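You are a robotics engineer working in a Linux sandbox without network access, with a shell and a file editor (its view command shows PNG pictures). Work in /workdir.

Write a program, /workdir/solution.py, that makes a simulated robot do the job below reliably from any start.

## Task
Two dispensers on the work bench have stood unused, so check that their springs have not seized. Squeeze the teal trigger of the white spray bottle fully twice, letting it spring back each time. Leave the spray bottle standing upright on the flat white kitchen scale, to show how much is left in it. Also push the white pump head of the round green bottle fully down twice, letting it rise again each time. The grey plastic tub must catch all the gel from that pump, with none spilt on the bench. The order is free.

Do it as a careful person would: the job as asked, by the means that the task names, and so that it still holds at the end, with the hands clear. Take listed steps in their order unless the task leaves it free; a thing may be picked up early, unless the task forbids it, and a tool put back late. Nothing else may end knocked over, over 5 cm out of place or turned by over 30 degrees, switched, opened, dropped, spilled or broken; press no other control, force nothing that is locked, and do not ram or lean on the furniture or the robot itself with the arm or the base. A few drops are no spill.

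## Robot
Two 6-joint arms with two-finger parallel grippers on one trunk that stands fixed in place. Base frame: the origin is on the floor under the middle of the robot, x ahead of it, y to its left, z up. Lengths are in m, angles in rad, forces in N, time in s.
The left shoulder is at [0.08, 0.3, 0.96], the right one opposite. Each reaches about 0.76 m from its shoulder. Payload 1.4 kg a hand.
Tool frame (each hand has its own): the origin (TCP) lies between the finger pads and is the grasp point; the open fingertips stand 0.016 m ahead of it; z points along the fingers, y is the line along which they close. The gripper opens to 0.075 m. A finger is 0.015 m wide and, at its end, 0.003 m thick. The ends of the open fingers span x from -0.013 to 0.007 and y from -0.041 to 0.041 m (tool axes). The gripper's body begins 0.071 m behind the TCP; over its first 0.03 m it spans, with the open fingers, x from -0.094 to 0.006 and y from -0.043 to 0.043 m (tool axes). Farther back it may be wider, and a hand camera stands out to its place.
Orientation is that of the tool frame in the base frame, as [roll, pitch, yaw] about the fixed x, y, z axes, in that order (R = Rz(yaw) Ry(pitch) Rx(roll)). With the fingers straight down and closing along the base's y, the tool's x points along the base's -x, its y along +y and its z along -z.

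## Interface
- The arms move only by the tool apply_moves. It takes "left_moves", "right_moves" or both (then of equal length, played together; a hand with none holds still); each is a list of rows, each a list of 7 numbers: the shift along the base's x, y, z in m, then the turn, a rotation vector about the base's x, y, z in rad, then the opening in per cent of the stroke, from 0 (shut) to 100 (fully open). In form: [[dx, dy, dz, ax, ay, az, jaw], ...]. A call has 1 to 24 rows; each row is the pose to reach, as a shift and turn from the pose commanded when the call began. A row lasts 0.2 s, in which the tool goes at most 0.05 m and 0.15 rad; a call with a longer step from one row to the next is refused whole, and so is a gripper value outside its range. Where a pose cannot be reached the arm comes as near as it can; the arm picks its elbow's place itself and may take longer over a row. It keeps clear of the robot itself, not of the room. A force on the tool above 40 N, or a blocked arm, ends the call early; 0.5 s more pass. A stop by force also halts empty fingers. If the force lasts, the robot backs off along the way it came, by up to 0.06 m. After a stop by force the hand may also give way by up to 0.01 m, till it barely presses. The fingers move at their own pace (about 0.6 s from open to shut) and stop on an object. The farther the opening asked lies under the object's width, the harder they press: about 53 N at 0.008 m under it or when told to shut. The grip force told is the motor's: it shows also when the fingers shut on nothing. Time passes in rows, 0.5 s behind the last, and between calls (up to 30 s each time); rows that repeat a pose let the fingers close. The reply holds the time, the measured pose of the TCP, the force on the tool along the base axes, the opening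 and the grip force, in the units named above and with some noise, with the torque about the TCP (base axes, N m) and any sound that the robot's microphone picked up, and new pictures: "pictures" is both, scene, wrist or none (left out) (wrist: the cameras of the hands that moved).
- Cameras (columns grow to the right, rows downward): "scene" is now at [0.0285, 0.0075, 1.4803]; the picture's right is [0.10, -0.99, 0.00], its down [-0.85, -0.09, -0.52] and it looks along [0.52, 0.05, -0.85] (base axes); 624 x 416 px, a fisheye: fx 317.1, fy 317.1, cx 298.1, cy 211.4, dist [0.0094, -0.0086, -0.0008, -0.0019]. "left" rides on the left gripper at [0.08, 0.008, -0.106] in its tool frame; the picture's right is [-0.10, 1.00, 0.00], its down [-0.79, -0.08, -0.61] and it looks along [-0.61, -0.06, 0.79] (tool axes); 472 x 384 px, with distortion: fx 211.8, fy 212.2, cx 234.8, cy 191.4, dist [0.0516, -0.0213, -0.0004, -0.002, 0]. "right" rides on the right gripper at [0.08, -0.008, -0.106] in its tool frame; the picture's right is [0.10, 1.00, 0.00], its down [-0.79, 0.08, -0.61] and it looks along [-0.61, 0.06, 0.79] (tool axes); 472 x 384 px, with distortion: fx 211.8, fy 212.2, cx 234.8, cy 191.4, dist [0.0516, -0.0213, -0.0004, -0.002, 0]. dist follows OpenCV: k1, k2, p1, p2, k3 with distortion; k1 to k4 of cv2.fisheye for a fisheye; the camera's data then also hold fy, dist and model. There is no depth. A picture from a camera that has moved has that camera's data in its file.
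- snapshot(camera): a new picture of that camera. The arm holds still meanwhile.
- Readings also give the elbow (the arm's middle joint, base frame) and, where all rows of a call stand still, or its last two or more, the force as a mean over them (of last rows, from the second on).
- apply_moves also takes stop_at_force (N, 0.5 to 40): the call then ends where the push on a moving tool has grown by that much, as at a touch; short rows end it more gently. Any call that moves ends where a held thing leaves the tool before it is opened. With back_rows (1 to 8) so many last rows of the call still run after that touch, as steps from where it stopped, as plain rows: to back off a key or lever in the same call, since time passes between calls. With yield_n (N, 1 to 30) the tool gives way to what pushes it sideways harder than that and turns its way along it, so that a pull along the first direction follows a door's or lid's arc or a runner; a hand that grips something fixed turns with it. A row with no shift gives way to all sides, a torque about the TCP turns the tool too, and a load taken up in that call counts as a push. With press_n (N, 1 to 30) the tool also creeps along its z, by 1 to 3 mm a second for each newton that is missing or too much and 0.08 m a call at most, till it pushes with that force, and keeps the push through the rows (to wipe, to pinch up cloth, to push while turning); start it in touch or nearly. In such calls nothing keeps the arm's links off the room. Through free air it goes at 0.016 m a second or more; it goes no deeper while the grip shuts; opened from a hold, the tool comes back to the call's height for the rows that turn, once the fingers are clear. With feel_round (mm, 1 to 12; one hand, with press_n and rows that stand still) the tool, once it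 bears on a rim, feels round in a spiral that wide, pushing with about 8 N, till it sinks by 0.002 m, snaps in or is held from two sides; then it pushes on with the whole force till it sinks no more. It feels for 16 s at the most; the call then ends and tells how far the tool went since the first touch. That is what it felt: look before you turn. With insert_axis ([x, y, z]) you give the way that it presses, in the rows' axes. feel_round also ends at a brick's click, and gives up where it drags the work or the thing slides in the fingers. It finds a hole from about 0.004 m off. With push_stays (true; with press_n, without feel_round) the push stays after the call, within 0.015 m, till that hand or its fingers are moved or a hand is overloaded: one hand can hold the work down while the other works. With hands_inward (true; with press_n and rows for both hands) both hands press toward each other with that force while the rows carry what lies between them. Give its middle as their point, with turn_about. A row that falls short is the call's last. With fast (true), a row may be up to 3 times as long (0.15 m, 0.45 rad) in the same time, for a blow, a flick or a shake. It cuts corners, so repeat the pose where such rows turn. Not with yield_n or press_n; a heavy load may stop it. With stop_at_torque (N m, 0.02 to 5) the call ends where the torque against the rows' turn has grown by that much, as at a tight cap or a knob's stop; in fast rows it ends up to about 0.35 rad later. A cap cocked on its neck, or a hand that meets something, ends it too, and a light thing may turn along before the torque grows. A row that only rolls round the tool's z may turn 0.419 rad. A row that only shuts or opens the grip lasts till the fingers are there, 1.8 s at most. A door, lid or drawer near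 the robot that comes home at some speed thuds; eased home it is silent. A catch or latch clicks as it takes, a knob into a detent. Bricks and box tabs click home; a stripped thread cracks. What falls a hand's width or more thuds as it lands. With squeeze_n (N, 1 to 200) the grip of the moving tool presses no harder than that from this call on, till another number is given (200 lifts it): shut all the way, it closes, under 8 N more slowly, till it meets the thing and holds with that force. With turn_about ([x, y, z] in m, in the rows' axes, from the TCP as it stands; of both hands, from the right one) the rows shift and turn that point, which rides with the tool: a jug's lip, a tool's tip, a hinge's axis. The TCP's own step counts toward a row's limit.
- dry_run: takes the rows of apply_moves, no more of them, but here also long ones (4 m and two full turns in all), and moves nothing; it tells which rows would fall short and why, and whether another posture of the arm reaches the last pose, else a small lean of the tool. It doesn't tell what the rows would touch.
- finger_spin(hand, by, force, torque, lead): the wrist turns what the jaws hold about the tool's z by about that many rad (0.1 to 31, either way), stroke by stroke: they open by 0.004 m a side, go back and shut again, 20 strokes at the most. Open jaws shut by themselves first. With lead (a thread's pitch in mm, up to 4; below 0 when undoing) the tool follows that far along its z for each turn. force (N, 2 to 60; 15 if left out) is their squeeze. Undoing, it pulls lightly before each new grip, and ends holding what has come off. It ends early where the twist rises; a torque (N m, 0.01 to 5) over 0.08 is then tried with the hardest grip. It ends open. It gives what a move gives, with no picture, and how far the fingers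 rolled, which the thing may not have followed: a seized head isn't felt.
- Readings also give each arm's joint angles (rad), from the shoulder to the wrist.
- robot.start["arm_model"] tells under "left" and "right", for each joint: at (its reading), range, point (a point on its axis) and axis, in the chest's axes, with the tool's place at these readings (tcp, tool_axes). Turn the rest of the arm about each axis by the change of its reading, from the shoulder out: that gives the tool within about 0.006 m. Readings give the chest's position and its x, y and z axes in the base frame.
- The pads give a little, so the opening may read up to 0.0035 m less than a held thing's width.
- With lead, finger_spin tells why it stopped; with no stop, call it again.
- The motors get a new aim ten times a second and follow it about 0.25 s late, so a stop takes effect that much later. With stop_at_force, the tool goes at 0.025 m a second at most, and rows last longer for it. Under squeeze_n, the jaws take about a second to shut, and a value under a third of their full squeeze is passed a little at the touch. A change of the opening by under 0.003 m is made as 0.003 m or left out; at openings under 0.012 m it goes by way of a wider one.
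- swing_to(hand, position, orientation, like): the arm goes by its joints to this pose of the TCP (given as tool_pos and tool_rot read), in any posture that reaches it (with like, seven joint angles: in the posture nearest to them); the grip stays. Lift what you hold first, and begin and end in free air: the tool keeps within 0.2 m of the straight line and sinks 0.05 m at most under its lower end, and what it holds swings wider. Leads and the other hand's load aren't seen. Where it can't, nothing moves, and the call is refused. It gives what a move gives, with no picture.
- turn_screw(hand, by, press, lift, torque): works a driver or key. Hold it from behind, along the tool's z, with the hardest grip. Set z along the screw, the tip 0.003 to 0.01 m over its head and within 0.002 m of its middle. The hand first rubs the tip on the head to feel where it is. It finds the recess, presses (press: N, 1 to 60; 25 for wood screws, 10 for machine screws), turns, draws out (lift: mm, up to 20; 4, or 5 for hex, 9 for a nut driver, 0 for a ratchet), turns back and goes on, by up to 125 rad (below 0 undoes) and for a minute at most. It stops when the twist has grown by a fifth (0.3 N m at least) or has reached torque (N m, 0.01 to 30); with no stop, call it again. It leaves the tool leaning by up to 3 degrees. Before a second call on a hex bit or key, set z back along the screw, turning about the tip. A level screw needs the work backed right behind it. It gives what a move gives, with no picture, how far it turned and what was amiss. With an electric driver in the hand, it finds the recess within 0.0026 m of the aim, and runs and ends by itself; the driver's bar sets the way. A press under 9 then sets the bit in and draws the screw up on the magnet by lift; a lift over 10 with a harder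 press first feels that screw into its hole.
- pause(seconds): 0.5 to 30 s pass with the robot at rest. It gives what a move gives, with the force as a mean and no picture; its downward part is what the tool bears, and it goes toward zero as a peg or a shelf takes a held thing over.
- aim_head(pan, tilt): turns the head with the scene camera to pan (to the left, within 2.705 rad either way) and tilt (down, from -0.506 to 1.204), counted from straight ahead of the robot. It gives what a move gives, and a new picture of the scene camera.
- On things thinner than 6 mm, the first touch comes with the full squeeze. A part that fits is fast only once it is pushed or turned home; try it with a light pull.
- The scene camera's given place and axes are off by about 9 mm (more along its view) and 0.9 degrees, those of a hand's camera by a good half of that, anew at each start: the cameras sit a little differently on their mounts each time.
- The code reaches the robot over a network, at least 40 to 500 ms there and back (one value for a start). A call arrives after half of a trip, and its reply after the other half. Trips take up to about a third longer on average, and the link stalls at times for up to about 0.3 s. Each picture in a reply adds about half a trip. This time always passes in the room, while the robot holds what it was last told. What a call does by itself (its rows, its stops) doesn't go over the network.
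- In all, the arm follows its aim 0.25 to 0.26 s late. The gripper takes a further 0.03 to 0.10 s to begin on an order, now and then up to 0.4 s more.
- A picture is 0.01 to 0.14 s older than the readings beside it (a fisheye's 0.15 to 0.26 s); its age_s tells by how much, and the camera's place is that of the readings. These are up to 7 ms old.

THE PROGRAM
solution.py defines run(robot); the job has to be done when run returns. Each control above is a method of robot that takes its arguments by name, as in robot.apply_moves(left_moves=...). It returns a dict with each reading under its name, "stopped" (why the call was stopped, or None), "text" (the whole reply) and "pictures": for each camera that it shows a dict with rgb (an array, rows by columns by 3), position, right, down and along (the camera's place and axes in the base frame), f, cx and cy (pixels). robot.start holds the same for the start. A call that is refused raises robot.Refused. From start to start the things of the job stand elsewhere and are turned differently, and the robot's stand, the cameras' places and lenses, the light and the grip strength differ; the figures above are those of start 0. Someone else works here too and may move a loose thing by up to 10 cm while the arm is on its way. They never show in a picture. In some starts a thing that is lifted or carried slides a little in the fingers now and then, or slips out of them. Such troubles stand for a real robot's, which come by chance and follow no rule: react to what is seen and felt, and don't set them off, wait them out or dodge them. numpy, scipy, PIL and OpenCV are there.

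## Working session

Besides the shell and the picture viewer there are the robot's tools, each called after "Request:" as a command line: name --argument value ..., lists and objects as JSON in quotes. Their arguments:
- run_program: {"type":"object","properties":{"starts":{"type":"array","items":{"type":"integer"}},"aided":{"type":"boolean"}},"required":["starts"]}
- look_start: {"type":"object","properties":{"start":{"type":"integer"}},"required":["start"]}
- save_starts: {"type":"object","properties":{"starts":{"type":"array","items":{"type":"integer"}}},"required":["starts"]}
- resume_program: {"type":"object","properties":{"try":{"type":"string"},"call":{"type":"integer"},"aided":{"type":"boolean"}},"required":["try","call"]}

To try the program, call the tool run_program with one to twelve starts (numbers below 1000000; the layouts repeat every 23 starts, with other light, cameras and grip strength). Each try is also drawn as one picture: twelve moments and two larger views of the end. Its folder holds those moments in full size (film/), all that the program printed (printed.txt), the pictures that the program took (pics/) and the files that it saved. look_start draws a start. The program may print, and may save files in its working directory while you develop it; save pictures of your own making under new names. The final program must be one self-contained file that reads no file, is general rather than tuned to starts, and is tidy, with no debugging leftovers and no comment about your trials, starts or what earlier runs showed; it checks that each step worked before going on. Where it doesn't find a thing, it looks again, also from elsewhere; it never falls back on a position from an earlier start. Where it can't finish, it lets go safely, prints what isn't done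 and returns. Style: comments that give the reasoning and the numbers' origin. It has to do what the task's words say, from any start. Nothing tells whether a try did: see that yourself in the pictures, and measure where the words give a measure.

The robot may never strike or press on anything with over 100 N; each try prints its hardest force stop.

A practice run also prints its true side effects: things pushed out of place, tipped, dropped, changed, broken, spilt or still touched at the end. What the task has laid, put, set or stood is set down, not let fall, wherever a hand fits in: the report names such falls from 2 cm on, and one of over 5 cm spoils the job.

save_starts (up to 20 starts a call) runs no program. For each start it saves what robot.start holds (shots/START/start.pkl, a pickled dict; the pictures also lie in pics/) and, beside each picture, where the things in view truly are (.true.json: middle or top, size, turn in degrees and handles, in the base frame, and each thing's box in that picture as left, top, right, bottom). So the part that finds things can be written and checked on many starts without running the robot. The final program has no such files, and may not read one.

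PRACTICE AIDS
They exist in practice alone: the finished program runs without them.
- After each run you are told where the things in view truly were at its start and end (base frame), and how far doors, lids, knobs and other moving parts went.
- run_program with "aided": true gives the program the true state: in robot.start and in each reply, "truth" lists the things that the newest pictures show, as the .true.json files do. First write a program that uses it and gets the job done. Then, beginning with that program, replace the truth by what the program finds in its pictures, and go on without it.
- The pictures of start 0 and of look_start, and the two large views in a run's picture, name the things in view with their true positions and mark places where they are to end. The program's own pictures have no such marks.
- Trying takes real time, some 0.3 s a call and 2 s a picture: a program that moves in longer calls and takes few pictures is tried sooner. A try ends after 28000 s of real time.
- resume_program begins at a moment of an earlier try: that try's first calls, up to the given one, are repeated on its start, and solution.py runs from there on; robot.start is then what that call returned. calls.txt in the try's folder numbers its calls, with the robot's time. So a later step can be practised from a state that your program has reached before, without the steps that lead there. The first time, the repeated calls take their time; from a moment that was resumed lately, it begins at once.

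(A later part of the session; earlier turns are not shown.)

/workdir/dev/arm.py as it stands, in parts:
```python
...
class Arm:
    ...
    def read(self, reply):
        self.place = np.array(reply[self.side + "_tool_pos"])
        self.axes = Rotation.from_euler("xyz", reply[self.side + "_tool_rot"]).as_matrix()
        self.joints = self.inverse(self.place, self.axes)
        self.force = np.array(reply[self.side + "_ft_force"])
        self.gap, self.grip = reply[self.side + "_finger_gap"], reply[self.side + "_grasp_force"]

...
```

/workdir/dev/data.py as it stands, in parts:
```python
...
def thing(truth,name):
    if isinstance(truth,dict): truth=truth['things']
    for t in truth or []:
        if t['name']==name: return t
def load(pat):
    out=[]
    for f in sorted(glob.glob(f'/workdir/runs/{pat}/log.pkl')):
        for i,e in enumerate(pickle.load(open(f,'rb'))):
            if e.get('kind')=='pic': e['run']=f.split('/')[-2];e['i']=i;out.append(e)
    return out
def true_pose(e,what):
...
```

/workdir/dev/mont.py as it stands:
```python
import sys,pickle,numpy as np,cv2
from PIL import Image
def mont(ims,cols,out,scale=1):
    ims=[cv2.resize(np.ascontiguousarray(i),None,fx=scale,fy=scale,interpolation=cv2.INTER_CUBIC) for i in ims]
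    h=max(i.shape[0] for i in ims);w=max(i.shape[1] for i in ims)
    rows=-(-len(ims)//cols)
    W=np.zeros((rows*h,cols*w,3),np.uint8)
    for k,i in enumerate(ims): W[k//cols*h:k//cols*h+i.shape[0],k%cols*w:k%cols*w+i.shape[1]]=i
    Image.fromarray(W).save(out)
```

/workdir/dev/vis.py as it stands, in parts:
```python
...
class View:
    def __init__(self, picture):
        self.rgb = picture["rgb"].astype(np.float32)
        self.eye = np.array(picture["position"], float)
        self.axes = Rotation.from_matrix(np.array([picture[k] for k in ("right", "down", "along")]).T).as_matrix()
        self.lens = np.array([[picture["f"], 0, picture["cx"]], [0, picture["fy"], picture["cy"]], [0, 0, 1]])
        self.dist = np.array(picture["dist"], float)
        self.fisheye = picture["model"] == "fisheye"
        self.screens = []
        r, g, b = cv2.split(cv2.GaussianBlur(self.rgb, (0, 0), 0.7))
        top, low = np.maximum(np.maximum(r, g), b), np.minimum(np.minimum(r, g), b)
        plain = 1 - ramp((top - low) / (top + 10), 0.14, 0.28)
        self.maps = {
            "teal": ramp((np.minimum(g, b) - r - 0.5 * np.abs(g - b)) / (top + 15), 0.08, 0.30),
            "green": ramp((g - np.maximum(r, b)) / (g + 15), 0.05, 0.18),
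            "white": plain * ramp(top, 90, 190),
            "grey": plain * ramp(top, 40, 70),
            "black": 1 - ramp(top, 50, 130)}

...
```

```bash
mkdir -p /workdir/src; cd /workdir/src; cat > 0_head.py <<'E'
"""Pump the gel bottle twice, stand the spray bottle on the scale and squeeze its trigger twice.

Every thing is a small solid model whose outline is fitted to the pictures. The scene camera finds
the things to about a centimetre. The arms' readings are off by as much again, so each contact is
made from the hand's own camera, which sees the thing and the fingers in the same picture.
Lengths are in m and angles in rad, except in the models, which are drawn in mm.
"""
import cv2
import numpy as np
from scipy.ndimage import gaussian_filter1d
from scipy.spatial import ConvexHull
from scipy.spatial.transform import Rotation

UP = np.array([0.0, 0.0, 1.0])
LEVEL = np.array([[0.0, 0, 1], [0, 1, 0], [-1, 0, 0]])  # tool axes: fingers ahead, camera underneath


class Setback(Exception):
    """A step did not go as it should; the hand withdraws and the things are looked for anew."""


def turn(vector):
    return Rotation.from_rotvec(vector).as_matrix()


def turn_y(angle):
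    return turn([0, angle, 0])


def turn_z(angle):
    return turn([0, 0, angle])


def rotation_vector(matrix):
    return Rotation.from_matrix(matrix).as_rotvec()


def pointing(heading, dip=0.0, roll=0.0):
    """Tool axes for fingers that point along a heading, dipped below level and rolled."""
    return turn_z(heading) @ turn_y(dip) @ LEVEL @ turn_z(roll)


def wrap(angle):
    return (angle + np.pi) % (2 * np.pi) - np.pi


def ramp(value, low, high):
    return np.clip((value - low) / (high - low), 0, 1)


E
cat > 1_models.py <<'E'
# ---------------------------------------------------------------- shapes of the things

class Part:
    """A convex solid of one colour, given by points in mm."""

    def __init__(self, colour, points, moves=False):
        hull = ConvexHull(np.array(points, float) / 1000)
        self.colour, self.moves = colour, moves
        self.corners = hull.points[hull.vertices]
        self.planes = np.unique(hull.equations.round(7), axis=0)

    def entry(self, eye, rays):
        """How far along each ray it enters the solid; infinite where it misses."""
        slope = rays @ self.planes[:, :3].T
        slope[np.abs(slope) < 1e-9] = 1e-9
        cut = -(self.planes[:, :3] @ eye + self.planes[:, 3]) / slope
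        enter = np.where(slope < 0, cut, 0).max(1)
        leave = np.where(slope > 0, cut, np.inf).min(1)
        return np.where(enter < leave, enter, np.inf)


def rings(*sections, power=2.0, at=(0, 0), count=20):
    """Level ovals (height, half length[, half width]); a power over 2 makes them boxier."""
    angle = np.arange(count) * 2 * np.pi / count
    x, y = (np.sign(v) * np.abs(v) ** (2 / power) for v in (np.cos(angle), np.sin(angle)))
    return [(at[0] + s[1] * u, at[1] + s[-1] * v, s[0]) for s in sections for u, v in zip(x, y)]


def slab(half_width, *profile):
    """A side profile of (x, z) corners, drawn out to both sides."""
    return [(x, side * half_width, z) for x, z in profile for side in (-1, 1)]


def plates(radius, *sections):
    """Level rectangles (height, half length, half width) with rounded corners."""
    return [(i * (a - radius + radius * np.cos(t)), j * (b - radius + radius * np.sin(t)), height)
            for height, a, b in sections for i in (-1, 1) for j in (-1, 1) for t in np.linspace(0, np.pi / 2, 5)]


class Model:
    """Parts that make a thing. Its pose is [x, y, z of the anchor, yaw, lean about x, about y, travel].

    The anchor lies on the upright axis, `height` above the foot. `joint` gives the moving parts' turn
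    and shift for a travel, from 0 at rest to 1 at the stop.
    """

    def __init__(self, name, parts, height=0.0, joint=None):
        self.name, self.parts, self.height, self.joint = name, parts, height, joint

    def frame(self, pose):
        """Axes of the thing and the place of its foot."""
        axes = turn([pose[4], pose[5], 0]) @ turn_z(pose[3])
        return axes, pose[:3] - self.height * axes[:, 2]

    def frames(self, pose):
        axes, foot = self.frame(pose)
        twist, shift = self.joint(pose[6]) if self.joint else (np.eye(3), np.zeros(3))
        return (axes, foot), (axes @ twist, foot + axes @ shift)

    def solids(self, pose):
        frames = self.frames(pose)
        return [(part, *frames[part.moves]) for part in self.parts]

    def locate(self, pose, points, moving):
        fixed, moved = (points @ axes.T + origin for axes, origin in self.frames(pose))
        return np.where(moving[:, None], moved, fixed)


def trigger_swing(travel):
    """The trigger swings 20 degrees about a pin in the head."""
    twist, pin = turn_y(np.radians(20) * travel), np.array([0.032, 0, 0.248])
    return twist, pin - twist @ pin


def pump_stroke(travel):
    """The pump head sinks by 13 mm."""
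    return np.eye(3), -0.013 * travel * UP


def fingers(gap):
    """The two wedge-shaped fingers in the tool frame, as (x, y beyond the opening, z)."""
    tip = [(6.3, 0.5, 15.5), (6.3, 3.4, 15.5), (-4, 0.5, 15.5), (-10.3, 0.5, 10)]
    kink = [(7, 0.5, -12), (7, 7.5, -12), (-26.8, 0.5, -12)]
    root = [(7, 0.5, -52), (7, 24.2, -52), (-58, 0.5, -52)]
    return Model("fingers", [Part("black", [(x, side * (500 * gap + y), z) for x, y, z in points])
                             for side in (-1, 1) for points in (tip + kink, kink + root)])


# The sizes were measured from the things' outlines. x runs toward the nozzle or spout, and on the
# scale away from its display.
PALM = Part("palm", slab(75, (10, -42), (10, -110), (-90, -110), (-90, -42)))
SPRAY = Model("spray bottle", [
    Part("white", rings((0, 46.6, 24.5), (8, 53, 28), (86, 54, 28), (106.7, 53.3, 27), power=2.7)),
    Part("white", rings((106, 53.3, 27), power=2.7) + rings((178.5, 15.5, 17.2))),
    Part("white", rings((178.5, 13.9), (209.5, 13.9))),  # neck
    Part("teal", rings((209.5, 15.5), (228, 15.5))),  # collar
    Part("teal", rings((228, 10), (240, 10))),
    Part("white", slab(11.5, (-39.5, 231.8), (-33.7, 226.8), (-14.5, 240), (-14.5, 269), (-19, 269), (-30.7, 262))),
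    Part("white", slab(11.5, (-14.5, 240), (9.2, 240), (43.5, 250.8), (43.5, 270.3), (-14.5, 269))),
    Part("teal", slab(7.3, (43.5, 253.5), (56.8, 253.5), (56.8, 267.1), (43.5, 267.1))),  # nozzle
    Part("teal", slab(6.4, (33.5, 243), (39.9, 243), (45.7, 221), (40.6, 221)), moves=True),  # trigger
    Part("teal", slab(6.4, (40.6, 221), (45.7, 221), (43, 203), (38.8, 203)), moves=True),
], height=0.215, joint=trigger_swing)
PUMP = Model("pump bottle", [
    Part("green", rings((0, 44), (4, 47), (104.8, 47), (111, 43.8), (129.4, 15.9), count=28)),
    Part("green", rings((129.4, 15.9), (141, 15.9))),  # collar
    Part("white", rings((141, 5.2), (168.7, 5.2), count=12), moves=True),  # stem
    Part("white", rings((168.7, 16.7), (181.3, 16.7), (185, 11.6)), moves=True),  # head
    Part("white", slab(2.5, (16.7, 173.2), (16.7, 178.2), (115.5, 173.4), (115.5, 178.4)), moves=True),  # spout
    Part("white", rings((163, 2), (176, 2), at=(113, 0), count=8), moves=True),
], height=0.140, joint=pump_stroke)
SCALE = Model("scale", [
    Part("white", plates(16, (14, 109, 84.5), (18, 109, 84.5))),
    Part("black", rings((18, 8), (19, 8), at=(-86, -55), count=12)),  # tare key: tells front from back
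], height=0.018)
TUB = Model("tub", [Part("grey", plates(30, (0, 143, 163), (95, 152, 173), (100, 152, 173)))], height=0.100)


E
cat > 2_vision.py <<'E'
# ---------------------------------------------------------------- finding the things in pictures

class View:
    """A picture with its camera, and a map from 0 to 1 for each colour of the models."""

    def __init__(self, picture):
        self.rgb = picture["rgb"].astype(np.float32)
        self.eye = np.array(picture["position"], float)
        self.axes = Rotation.from_matrix(np.array([picture[k] for k in ("right", "down", "along")]).T).as_matrix()
        self.lens = np.array([[picture["f"], 0, picture["cx"]], [0, picture["fy"], picture["cy"]], [0, 0, 1]])
        self.dist = np.array(picture["dist"], float)
        self.fisheye = picture["model"] == "fisheye"
        self.screens = []  # solids that may hide the thing looked for
        # Ratios of the channels hold under changing light; soft limits allow for colour casts.
        r, g, b = cv2.split(cv2.GaussianBlur(self.rgb, (0, 0), 0.7))
        top, low = np.maximum(np.maximum(r, g), b), np.minimum(np.minimum(r, g), b)
        plain = 1 - ramp((top - low) / (top + 10), 0.14, 0.28)
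        self.maps = {
            "teal": ramp((np.minimum(g, b) - r - 0.5 * np.abs(g - b)) / (top + 15), 0.08, 0.30),
            "green": ramp((g - np.maximum(r, b)) / (g + 15), 0.05, 0.18),
            "white": plain * (ramp(top, 90, 190) if self.fisheye else ramp(top, 30, 150)),  # hands shade it
            "grey": plain * ramp(top, 40, 70),
            "black": 1 - ramp(top, 50, 130)}

    def project(self, points):
        x, y, z = np.moveaxis((points - self.eye) @ self.axes, -1, 0)
        k = self.dist
        if self.fisheye:
            off = np.hypot(x, y) + 1e-12
            angle = np.arctan2(off, z)
            gain = angle * np.polyval([k[3], k[2], k[1], k[0], 1], angle ** 2) / off
            u, v = x * gain, y * gain
        else:
            x, y = x / np.maximum(z, 1e-3), y / np.maximum(z, 1e-3)
            square = np.minimum(x * x + y * y, 3)  # beyond the picture the polynomial folds back
            gain = np.polyval([k[4], k[1], k[0], 1], square)
            u = x * gain + 2 * k[2] * x * y + k[3] * (square + 2 * x * x)
            v = y * gain + 2 * k[3] * x * y + k[2] * (square + 2 * y * y)
        return np.stack([u, v], -1) * self.lens.diagonal()[:2] + self.lens[:2, 2]

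    def rays(self, pixels):
        undistort = cv2.fisheye.undistortPoints if self.fisheye else cv2.undistortPoints
        flat = undistort(np.array(pixels, float).reshape(-1, 1, 2), self.lens, self.dist).reshape(-1, 2)
        return np.c_[flat, np.ones(len(flat))] @ self.axes.T

    def first_hit(self, solids, pixels):
        """For each pixel the index of the nearest solid, or -1."""
        rays = self.rays(pixels)
        depth = np.array([part.entry((self.eye - origin) @ axes, rays @ axes) for part, axes, origin in solids])
        return np.where(np.isfinite(depth.min(0)), depth.argmin(0), -1)


def sample(image, pixels):
    pixels = pixels.astype(np.float32)
    return cv2.remap(image, pixels[..., 0], pixels[..., 1], cv2.INTER_LINEAR, borderMode=cv2.BORDER_REPLICATE)


class Outline:
    """Points about 3 px apart where a model in a pose would show a change of colour."""

    def __init__(self, view, model, pose):
        solids = model.solids(pose)
        rims = [(index, *self.rim(view, *solid)) for index, solid in enumerate(solids)
                if ((solid[0].corners @ solid[1].T + solid[2] - view.eye) @ view.axes[:, 2]).min() > 0.01]
        self.count = 0
        if not rims:
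            return
        owner = np.concatenate([np.full(len(rim[1]), rim[0]) for rim in rims])
        points, pixels, normals = (np.concatenate([rim[k] for rim in rims]) for k in (1, 2, 3))
        everything = solids + view.screens
        colours = np.array([part.colour for part, _, _ in everything] + ["background"])
        probes = np.vstack([pixels + distance * normals for distance in (-0.7, 0.7, 2.5)])
        inner, outer, beyond = view.first_hit(everything, probes).reshape(3, -1)
        keep = (inner == owner) & (colours[outer] != colours[owner]) & (colours[beyond] != colours[owner])
        keep &= (beyond < len(solids)) & ((pixels > 4) & (pixels < np.array(view.rgb.shape[1::-1]) - 5)).all(1)
        self.points, self.pixels, self.normals = points[keep], pixels[keep], normals[keep]
        self.colour = colours[owner[keep]]
        self.moving = np.array([part.moves for part in model.parts])[owner[keep]]
        self.weight = np.where(self.colour == "teal", 3.0, 1.0)  # teal stands out against any background
        self.count = len(self.points)

    @staticmethod
    def rim(view, part, axes, origin):
        """Points on one part's silhouette, their pixels and their outward normals."""
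        seen = (part.corners @ axes.T + origin - view.eye) @ view.axes
        order = cv2.convexHull((seen[:, :2] / seen[:, 2:]).astype(np.float32), returnPoints=False).ravel()
        ring = part.corners[np.r_[order, order[0]]]
        length = np.r_[0, np.cumsum(np.linalg.norm(np.diff(view.project(ring @ axes.T + origin), axis=0), axis=1))]
        at = np.linspace(0, length[-1], int(np.clip(length[-1] / 3, 4, 120)), endpoint=False) + 1
        here, ahead = (np.stack([np.interp(s % length[-1], length, c) for c in ring.T], 1) for s in (at, at + 0.1))
        pixels = view.project(here @ axes.T + origin)
        along = view.project(ahead @ axes.T + origin) - pixels
        return here, pixels, along[:, ::-1] * [1, -1] / (np.linalg.norm(along, axis=1, keepdims=True) + 1e-12)

    def colour_at(self, view, offsets):
        places = self.pixels[:, None] + offsets
        values = np.zeros(places.shape[:2], np.float32)
        for colour in set(self.colour):
            rows = self.colour == colour
            values[rows] = sample(view.maps[colour], places[rows])
        return values

    def contrast(self, view, shifts):
        """For each shift, how much more of each part's colour lies inside the outline than outside."""
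        step = (2 if view.fisheye else 3) * self.normals[:, None]
        return self.weight @ (self.colour_at(view, shifts - step) - self.colour_at(view, shifts + step)) / self.weight.sum()

    def edges(self, view, reach):
        """Distance along each normal to the likeliest edge within reach (px), and the trust in it."""
        steps = np.arange(-reach - 2, reach + 2.1, 0.5)
        across = steps[None, :, None] * self.normals[:, None]
        along = (self.normals[:, ::-1] * [1, -1])[:, None]
        profile = sum(sample(view.rgb, self.pixels[:, None] + across + side * along) for side in (-1, 0, 1)) / 3
        slope = 2 * np.linalg.norm(gaussian_filter1d(profile, 1.3, axis=1, order=1), axis=2)
        own = self.colour_at(view, across)
        # An edge counts most where the part's colour ends; white on white still counts a little.
        gate = 0.15 * own[:, :-8] + np.clip(own[:, :-8] - own[:, 8:], 0, 1)
        before, slope, after, steps = slope[:, 3:-5], slope[:, 4:-4], slope[:, 5:-3], steps[4:-4]
        merit = np.sqrt(slope * gate) * ((slope >= before) & (slope > after))
        best = np.arange(self.count), (merit * np.exp(-0.5 * (steps / reach) ** 2)).argmax(1)
        bend = np.maximum(2 * slope[best] - before[best] - after[best], 1e-6)
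        offset = steps[best[1]] + 0.25 * np.clip((after[best] - before[best]) / bend, -1, 1)
        return offset, ramp(merit[best], 0.4, 3.0)


def refine(view, model, pose, prior, spread):
    """Robust least squares of the outline to the edges, held near the prior by its spread (0: fixed).

    Returns the pose and the match: the share of the outline that lies on a clear edge.
    """
    pose, spread = np.array(pose, float), np.array(spread, float)
    free = np.flatnonzero(spread)
    for reach in (5, 4, 3, 2, 2) if view.fisheye else (12, 10, 8, 6, 4, 3, 2, 2):
        line = Outline(view, model, pose)
        if line.count < 30:
            return pose, 0.0
        offset, trust = line.edges(view, reach)
        nudged = (model.locate(pose + 1e-3 * spread * (np.arange(7) == k), line.points, line.moving) for k in free)
        rate = np.stack([((view.project(points) - line.pixels) * line.normals).sum(1) / 1e-3 for points in nudged], 1)
        pull, step = (prior - pose)[free] / spread[free], np.zeros(len(free))
        for width in (1.0, 0.6, 0.35, 0.25):
            # Neighbouring points err together, so each counts for a third.
            weight = 0.3 * line.weight * trust / (1 + ((offset - rate @ step) / (width * reach)) ** 2) ** 2
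            step = np.linalg.solve(rate.T @ (weight[:, None] * rate) + np.eye(len(free)), rate.T @ (weight * offset) + pull)
        pose[free] += step * spread[free]
    on_edge = np.abs(offset - rate @ step) < 1
    return pose, line.weight @ (np.minimum(2 * trust, 1) * on_edge) / line.weight.sum()


def slide(view, model, pose, radius):
    """Moves a pose across the picture, by up to radius px, to its best contrast. Returns both."""
    line = Outline(view, model, pose)
    if line.count < 30:
        return pose, -1.0
    steps = np.arange(-radius, radius + 1, 2)
    shifts = np.stack(np.meshgrid(steps, steps), -1).reshape(1, -1, 2)
    contrast = line.contrast(view, shifts)
    ray = view.rays(view.project(pose[:3]) + shifts[0, contrast.argmax()])[0]
    return np.r_[view.eye + ray * np.linalg.norm(pose[:3] - view.eye) / np.linalg.norm(ray), pose[3:]], contrast.max()


def track(view, model, prior, spread, radius):
    """Fits a model near a prior pose. A moving part is tried at both ends and half way."""
    travels = (0, 0.5, 1) if spread[6] else (prior[6],)
    starts = (slide(view, model, np.r_[prior[:6], travel], radius)[0] for travel in travels)
    return max((refine(view, model, start, prior, spread) for start in starts), key=lambda fit: fit[1])


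def search(view, model, base, colour, size):
    """Looks over the whole bench for a model that stands at the height `base`.

    The spots that hold most of its telling colour over about `size` are tried in every turn.
    """
    height, cell = base + model.height, 0.005
    x, y = np.meshgrid(np.arange(0.28, 0.90, cell), np.arange(-0.65, 0.65, cell))
    seen = view.project(np.stack([x, y, np.full_like(x, height)], -1))
    inside = ((seen > 0) & (seen < view.rgb.shape[1::-1])).all(-1)
    plan = cv2.GaussianBlur(sample(view.maps[colour], seen) * inside, (0, 0), size / 3 / cell)
    trials = []
    for _ in range(4):
        spot = np.unravel_index(plan.argmax(), plan.shape)
        plan[np.hypot(x - x[spot], y - y[spot]) < max(size / 2, 0.04)] = 0
        for yaw in np.radians(np.arange(0, 360, 15)):
            pose, _ = slide(view, model, np.array([x[spot], y[spot], height, yaw, 0, 0, 0]), 24)
            pose[:3] = view.eye + (pose[:3] - view.eye) * (height - view.eye[2]) / (pose[2] - view.eye[2])
            trials.append(slide(view, model, pose, 4))
    trials.sort(key=lambda trial: -trial[1])
    # The camera's own error (9 mm, 0.9 degrees) shows as a wrong height and lean.
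    spread = [0.03, 0.03, 0.012, 0.3, 0.02, 0.02, 0]
    fits = [refine(view, model, pose, np.r_[pose[:2], height, pose[3:]], spread) for pose, _ in trials[:6]]
    return max(fits, key=lambda fit: fit[1])


E
cd ../dev; cat > lib.py <<'E'
import os
os.environ['OMP_NUM_THREADS']='1';os.environ['OPENBLAS_NUM_THREADS']='1'
for f in('0_head','1_models','2_vision'): exec(open(f'/workdir/src/{f}.py').read())
from data import *
from mont import mont
np.set_printoptions(precision=1,suppress=True,linewidth=170)
def tp(e,w):
    p=true_pose(e,w)
    if p is not None: p[6]/={'spray':np.radians(20),'pump':.013}.get(w,1)
    return p
_S={(e['run'],e['cam']):e for e in starts()};_M={}
def mount(e):
    n=e['run'].split('start')[-1];k=(n,e['cam'])
    if k not in _M:
        s=_S[k] if not(e['cam']=='right' and int(n)%23==2) else e
        v=View(s['pic']);v.eye=s['R'].T@(v.eye-s['p']);v.axes=s['R'].T@v.axes;v.screens=[(PALM,np.eye(3),np.zeros(3))]
        _M[k]=track(v,fingers(s['gap']),np.zeros(7),[.005,.005,.005,0,0,0,0],36)[0][:3]
    return _M[k]
def view_of(e):
    v=View(e['pic'])
    if e['cam']!='scene':
        v.eye=v.eye-e['R']@mount(e)
        v.screens=[(p,e['R'],e['p']) for p in fingers(e['gap']).parts+[PALM]]
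    return v
def draw(view,model,pose,size=400,pad=14,full=False):
    l=Outline(view,model,pose)
    box=np.r_[0,0,view.rgb.shape[1::-1]] if full or l.count==0 else np.r_[np.maximum(l.pixels.min(0)-pad,0),l.pixels.max(0)+pad].astype(int)
    im=view.rgb[box[1]:box[3],box[0]:box[2]].astype(np.uint8);scale=size/max(im.shape[:2])
    im=cv2.resize(im,None,fx=scale,fy=scale,interpolation=cv2.INTER_CUBIC)
    if l.count:
      for p,c in zip(l.pixels,l.colour):
        q=((p-box[:2]+.5)*scale-.5).round().astype(int)
        cv2.circle(im,tuple(map(int,q)),1,(255,0,0) if c!='teal' else (255,255,0),-1)
    return im if view.fisheye else im[::-1,::-1]
E
cat > t_search.py <<'E'
from lib import *
import time,sys
E=[e for e in load('009*')+load('013*') if e['cam']=='scene' and e['tag']=='park']
seen={}
for e in E: seen.setdefault(e['run'],e)
E=list(seen.values())
if len(sys.argv)>1: E=[e for e in starts() if e['cam']=='scene' and int(e['run'])>22]
for e in E:
    v=view_of(e);out=[];t0=time.time()
    for w,m,base,c,size in(('spray',SPRAY,.86,'teal',.04),('pump',PUMP,.864,'green',.08),('scale',SCALE,.86,'white',.17),('tub',TUB,.86,'grey',.3)):
        p,mt=search(v,m,base,c,size);t=tp(e,w)
        if t is None: out.append('%s none %.2f'%(w,mt));continue
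        if mt>.6:v.screens+=m.solids(p)
        out.append('%s %s %4.0f %.2f'%(w,((p-t)[:3]*1000).round().astype(int),np.degrees(wrap(p[3]-t[3])),mt))
    print(e['run'],' | '.join(out),'%.1fs'%(time.time()-t0),flush=True)
E
(python t_search.py > ../tmp/o1.txt & python t_search.py s > ../tmp/o2.txt; wait); cat ../tmp/o1.txt ../tmp/o2.txt
```

```text
009_start0 spray [ 5 -1 -4]    0 0.99 | pump [ 2 -2 -1]   -0 0.85 | scale [ 6 -4 -4]   -0 0.98 | tub [-8  0  7]   -0 0.82 3.5s
009_start1 spray [-9 18  5]    1 0.85 | pump [-4 21  2]    0 0.84 | scale [-7 23  8]    0 0.98 | tub [-16  25  12]   -0 0.78 3.5s
009_start2 spray [-1 10  3]    0 0.94 | pump [2 6 4]    0 0.87 | scale [-2  7  6]    0 0.96 | tub [-9 10 17]    1 0.86 3.4s
009_start3 spray [-3  5 -5]    0 0.91 | pump [-3  7 -2]   -0 0.86 | scale [ 1  5 -3]   -0 1.00 | tub [-9  9  4]   -0 0.78 3.4s
013_start1 spray [-6 19  3]    2 0.84 | pump [-4 21  2]    0 0.81 | scale [-8 23  9]    0 1.00 | tub [-17  25  12]    0 0.80 3.6s
013_start10 spray [16  4  5]    1 0.91 | pump [18  0  6]    0 0.86 | scale [16  1  8]    0 0.96 | tub [ 7  3 16]   -0 0.61 4.0s
013_start12 spray [-1 18 13]   -1 0.92 | pump [ 9 18  7]   -1 0.78 | scale [-5 24 21]    0 0.96 | tub [ 34  46 -16]   90 0.77 4.0s
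013_start4 spray [-6  1  2]   -0 0.96 | pump [-6 -1  1]    0 0.87 | scale [-3  0  7]   -0 0.95 | tub [-17   3  10]   -1 0.75 3.6s
013_start5 spray [ 3  6 -4]    1 0.97 | pump [ 3  7 -2]    1 0.84 | scale [ 5  4 -8]    0 0.96 | tub [-6  9  5]    0 0.74 4.0s
013_start6 spray [-24  13  -4]    1 0.94 | pump [-27  14  -2]    1 0.87 | scale [-26  13   0]    0 0.99 | tub [-32  16   1]    0 0.82 3.5s
013_start7 spray [1 6 0]    1 0.84 | pump [2 6 3]    0 0.82 | scale [3 6 2]   -0 0.97 | tub [-10   8  14]   -0 0.82 3.4s
013_start8 spray [ 2 -5 -6]   -0 0.93 | pump [ 0 -5 -2]   -0 0.84 | scale [ 7 -6 -6]   -1 0.97 | tub [-9 -3  6]   -1 0.87 3.7s
013_start9 spray [16  8  2]   -0 0.94 | pump [18  6  2]   -1 0.86 | scale [15  8 11]    0 0.96 | tub [ 9 10  8]   -0 0.78 3.4s
23 spray [30 -7 -1]    1 0.95 | pump [ 31 -11   3]   -0 0.84 | scale [185 330  -1]   36 0.61 | tub [-36 756  -5]   27 0.47 3.6s
24 spray [0 9 0]    0 0.87 | pump [ 3 10  1]   -0 0.84 | scale [ 3 10  5]   -0 0.76 | tub [-8 15 11]   -0 0.75 3.5s
25 spray [-12  -1 -11]    1 0.92 | pump [-10  -1  -6]    1 0.84 | scale [ -7  -5 -13]   -0 0.79 | tub [-193  717   -2]  105 0.38 3.6s
26 spray [ 7 -1  5]    1 0.93 | pump [17 -4  6]    0 0.89 | scale [ 13 -85   3]    1 0.51 | tub [9 1 9]    1 0.81 3.5s
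27 spray [12 17  2]    2 0.96 | pump [23 14  3]    2 0.87 | scale [10 15  5]    1 0.88 | tub [15 11  7]    1 0.60 3.8s
28 spray [7 9 2]    0 0.99 | pump [11  8  2]    0 0.84 | scale [199 362  -2]   34 0.55 | tub [-49 815  -2]   32 0.41 3.8s
29 spray [ 1 13  1]    0 0.99 | pump [ 1 12  2]    0 0.86 | scale [ -55 -844   -3]   54 0.59 | tub [59 15  7]   -0 0.60 3.6s
30 spray [17  9  2]    1 0.79 | pump [23  8  2]    0 0.89 | scale [ -31 -889    1]   58 0.51 | tub [ 8 12 17]    0 0.83 3.5s
31 spray [-4  5  4]    1 0.97 | pump [3 1 5]    1 0.82 | scale [ -11 -890   -1]   63 0.53 | tub [10  2  3]    1 0.64 3.5s
32 spray [ 4 -3  7]   -0 0.96 | pump [ 13 -10   5]   -1 0.84 | scale [ 7 -6  7]   -0 0.85 | tub [-1 -3 13]   -0 0.60 3.6s
33 spray [ -9 -11 -17]   -1 0.97 | pump [-14 -10 -11]    1 0.82 | scale [ -8 -16 -19]   -0 0.97 | tub [-14 -13 -11]    0 0.79 3.9s
34 spray [-6  6  6]    1 0.94 | pump [5 1 4]   -0 0.82 | scale [-1  2  1]   -0 0.75 | tub [-6 -4  9]    0 0.81 3.7s
35 spray [-11   1  -4]   -0 0.95 | pump [-16   7  -3]    0 0.85 | scale [129 305  -1]   34 0.45 | tub [-127  754    6]   31 0.37 3.3s
46 spray [-1 -1 -3]    1 0.99 | pump [-4 -2 -1]   -0 0.84 | scale [ -58 -810    0]   50 0.68 | tub [-12   1   7]   -0 0.71 3.4s
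47 spray [4 8 3]    1 0.86 | pump [14  9  3]    1 0.89 | scale [134 379   0]   37 0.64 | tub [-88 792  -2]   26 0.46 3.6s
48 spray [28  9 -5]    1 0.94 | pump [33  6 -2]    0 0.81 | scale [29  3 -2]    1 0.74 | tub [-147  759   -2]   19 0.39 3.1s
49 spray [6 0 2]    0 0.91 | pump [ 7 -2  2]   -1 0.85 | scale [ 12 -81   3]    1 0.56 | tub [-111  754   -1]   31 0.41 3.0s
50 spray [11  1  7]    0 0.95 | pump [18 -4  4]   -0 0.86 | scale [12 -1  8]   -0 0.88 | tub [-289 -286    4]   61 0.37 3.1s
51 spray [ 3 10 11]   -0 0.91 | pump [13  6  7]    0 0.82 | scale [221 413   0]   34 0.66 | tub [-173 -343   -7]  161 0.40 3.2s
52 spray [7 5 2]    1 0.96 | pump [6 3 3]    0 0.90 | scale [127 341  -1]   43 0.43 | tub [-3  6 12]    0 0.67 3.0s
```

```bash
cd /workdir/dev; cat > t_tub.py <<'E'
from lib import *
from scipy.optimize import least_squares
E=[e for e in load('009*')+load('013*') if e['cam']=='scene' and e['tag']=='park']
seen={}
for e in E: seen.setdefault(e['run'],e)
E=list(seen.values());V=[]
for e in E:
    v=view_of(e);P=[];Q=[]
    for w,m in(('spray',SPRAY),('pump',PUMP),('scale',SCALE)):
        t=tp(e,w);p,mt=track(v,m,t,[.02,.02,.02,.02,.02,.02,0],16);v.screens+=m.solids(p)
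        pts=np.array([[0,0,0],[0,0,m.height+.04]]) if w!='scale' else np.array([[.1,.08,.018],[-.1,.08,.018],[.1,-.08,.018],[-.1,-.08,.018]])
        P.append(v.project(m.locate(p,pts,np.zeros(len(pts),bool))));Q.append(m.locate(t,pts,np.zeros(len(pts),bool)))
    P=np.vstack(P);Q=np.vstack(Q);e0,a0=v.eye.copy(),v.axes.copy()
    def f(x): v.eye=e0+x[:3];v.axes=turn(x[3:])@a0;return np.r_[(v.project(Q)-P).ravel()/.3,x[:3]/.009,x[3:]/.016]
    r=least_squares(f,np.zeros(6));f(r.x);print(e['run'],r.x*1000,'%.2f'%(np.abs(r.fun[:-6]).max()*.3));V.append(v)
ims=[]
for e,v in list(zip(E,V))[:4]:
    v.screens=[];ims.append(draw(v,TUB,tp(e,'tub'),900))
mont(ims,2,'../tmp/m0.png')
E
python t_tub.py
```

```text
009_start0 [-5.6 -3.9  4.3  5.4  0.   6.8] 0.83
009_start1 [  9.9 -10.7  -3.7 -14.1   3.9  -5.1] 0.77
009_start2 [ 5.7 -6.7 -2.   3.   8.2 -5.4] 0.88
009_start3 [ 4.9 -6.9 10.5 -1.1  9.2  3.9] 0.99
013_start1 [ 11.7 -10.1  -3.1 -13.8   6.1  -6.3] 0.70
013_start10 [-6.8 -7.8 -3.1  6.2 13.4  4.3] 0.85
013_start12 [ 10.8  -4.  -13.5 -18.   11.8 -13.8] 1.10
013_start4 [10.4 -4.1  1.2 -5.6  9.  12.3] 0.65
013_start5 [-7.7 -7.2  6.   6.  -3.1 -2.7] 0.43
013_start6 [21.7 -7.4  3.1 -8.2 -3.1 -3.1] 0.67
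013_start7 [ 3.2 -8.3  1.4  1.6  7.6  3.1] 0.74
013_start8 [-4.2 -1.1  7.   2.   0.8 10.1] 0.71
013_start9 [-3.6 -6.1  4.5 -6.7 19.1  2.7] 1.15
```

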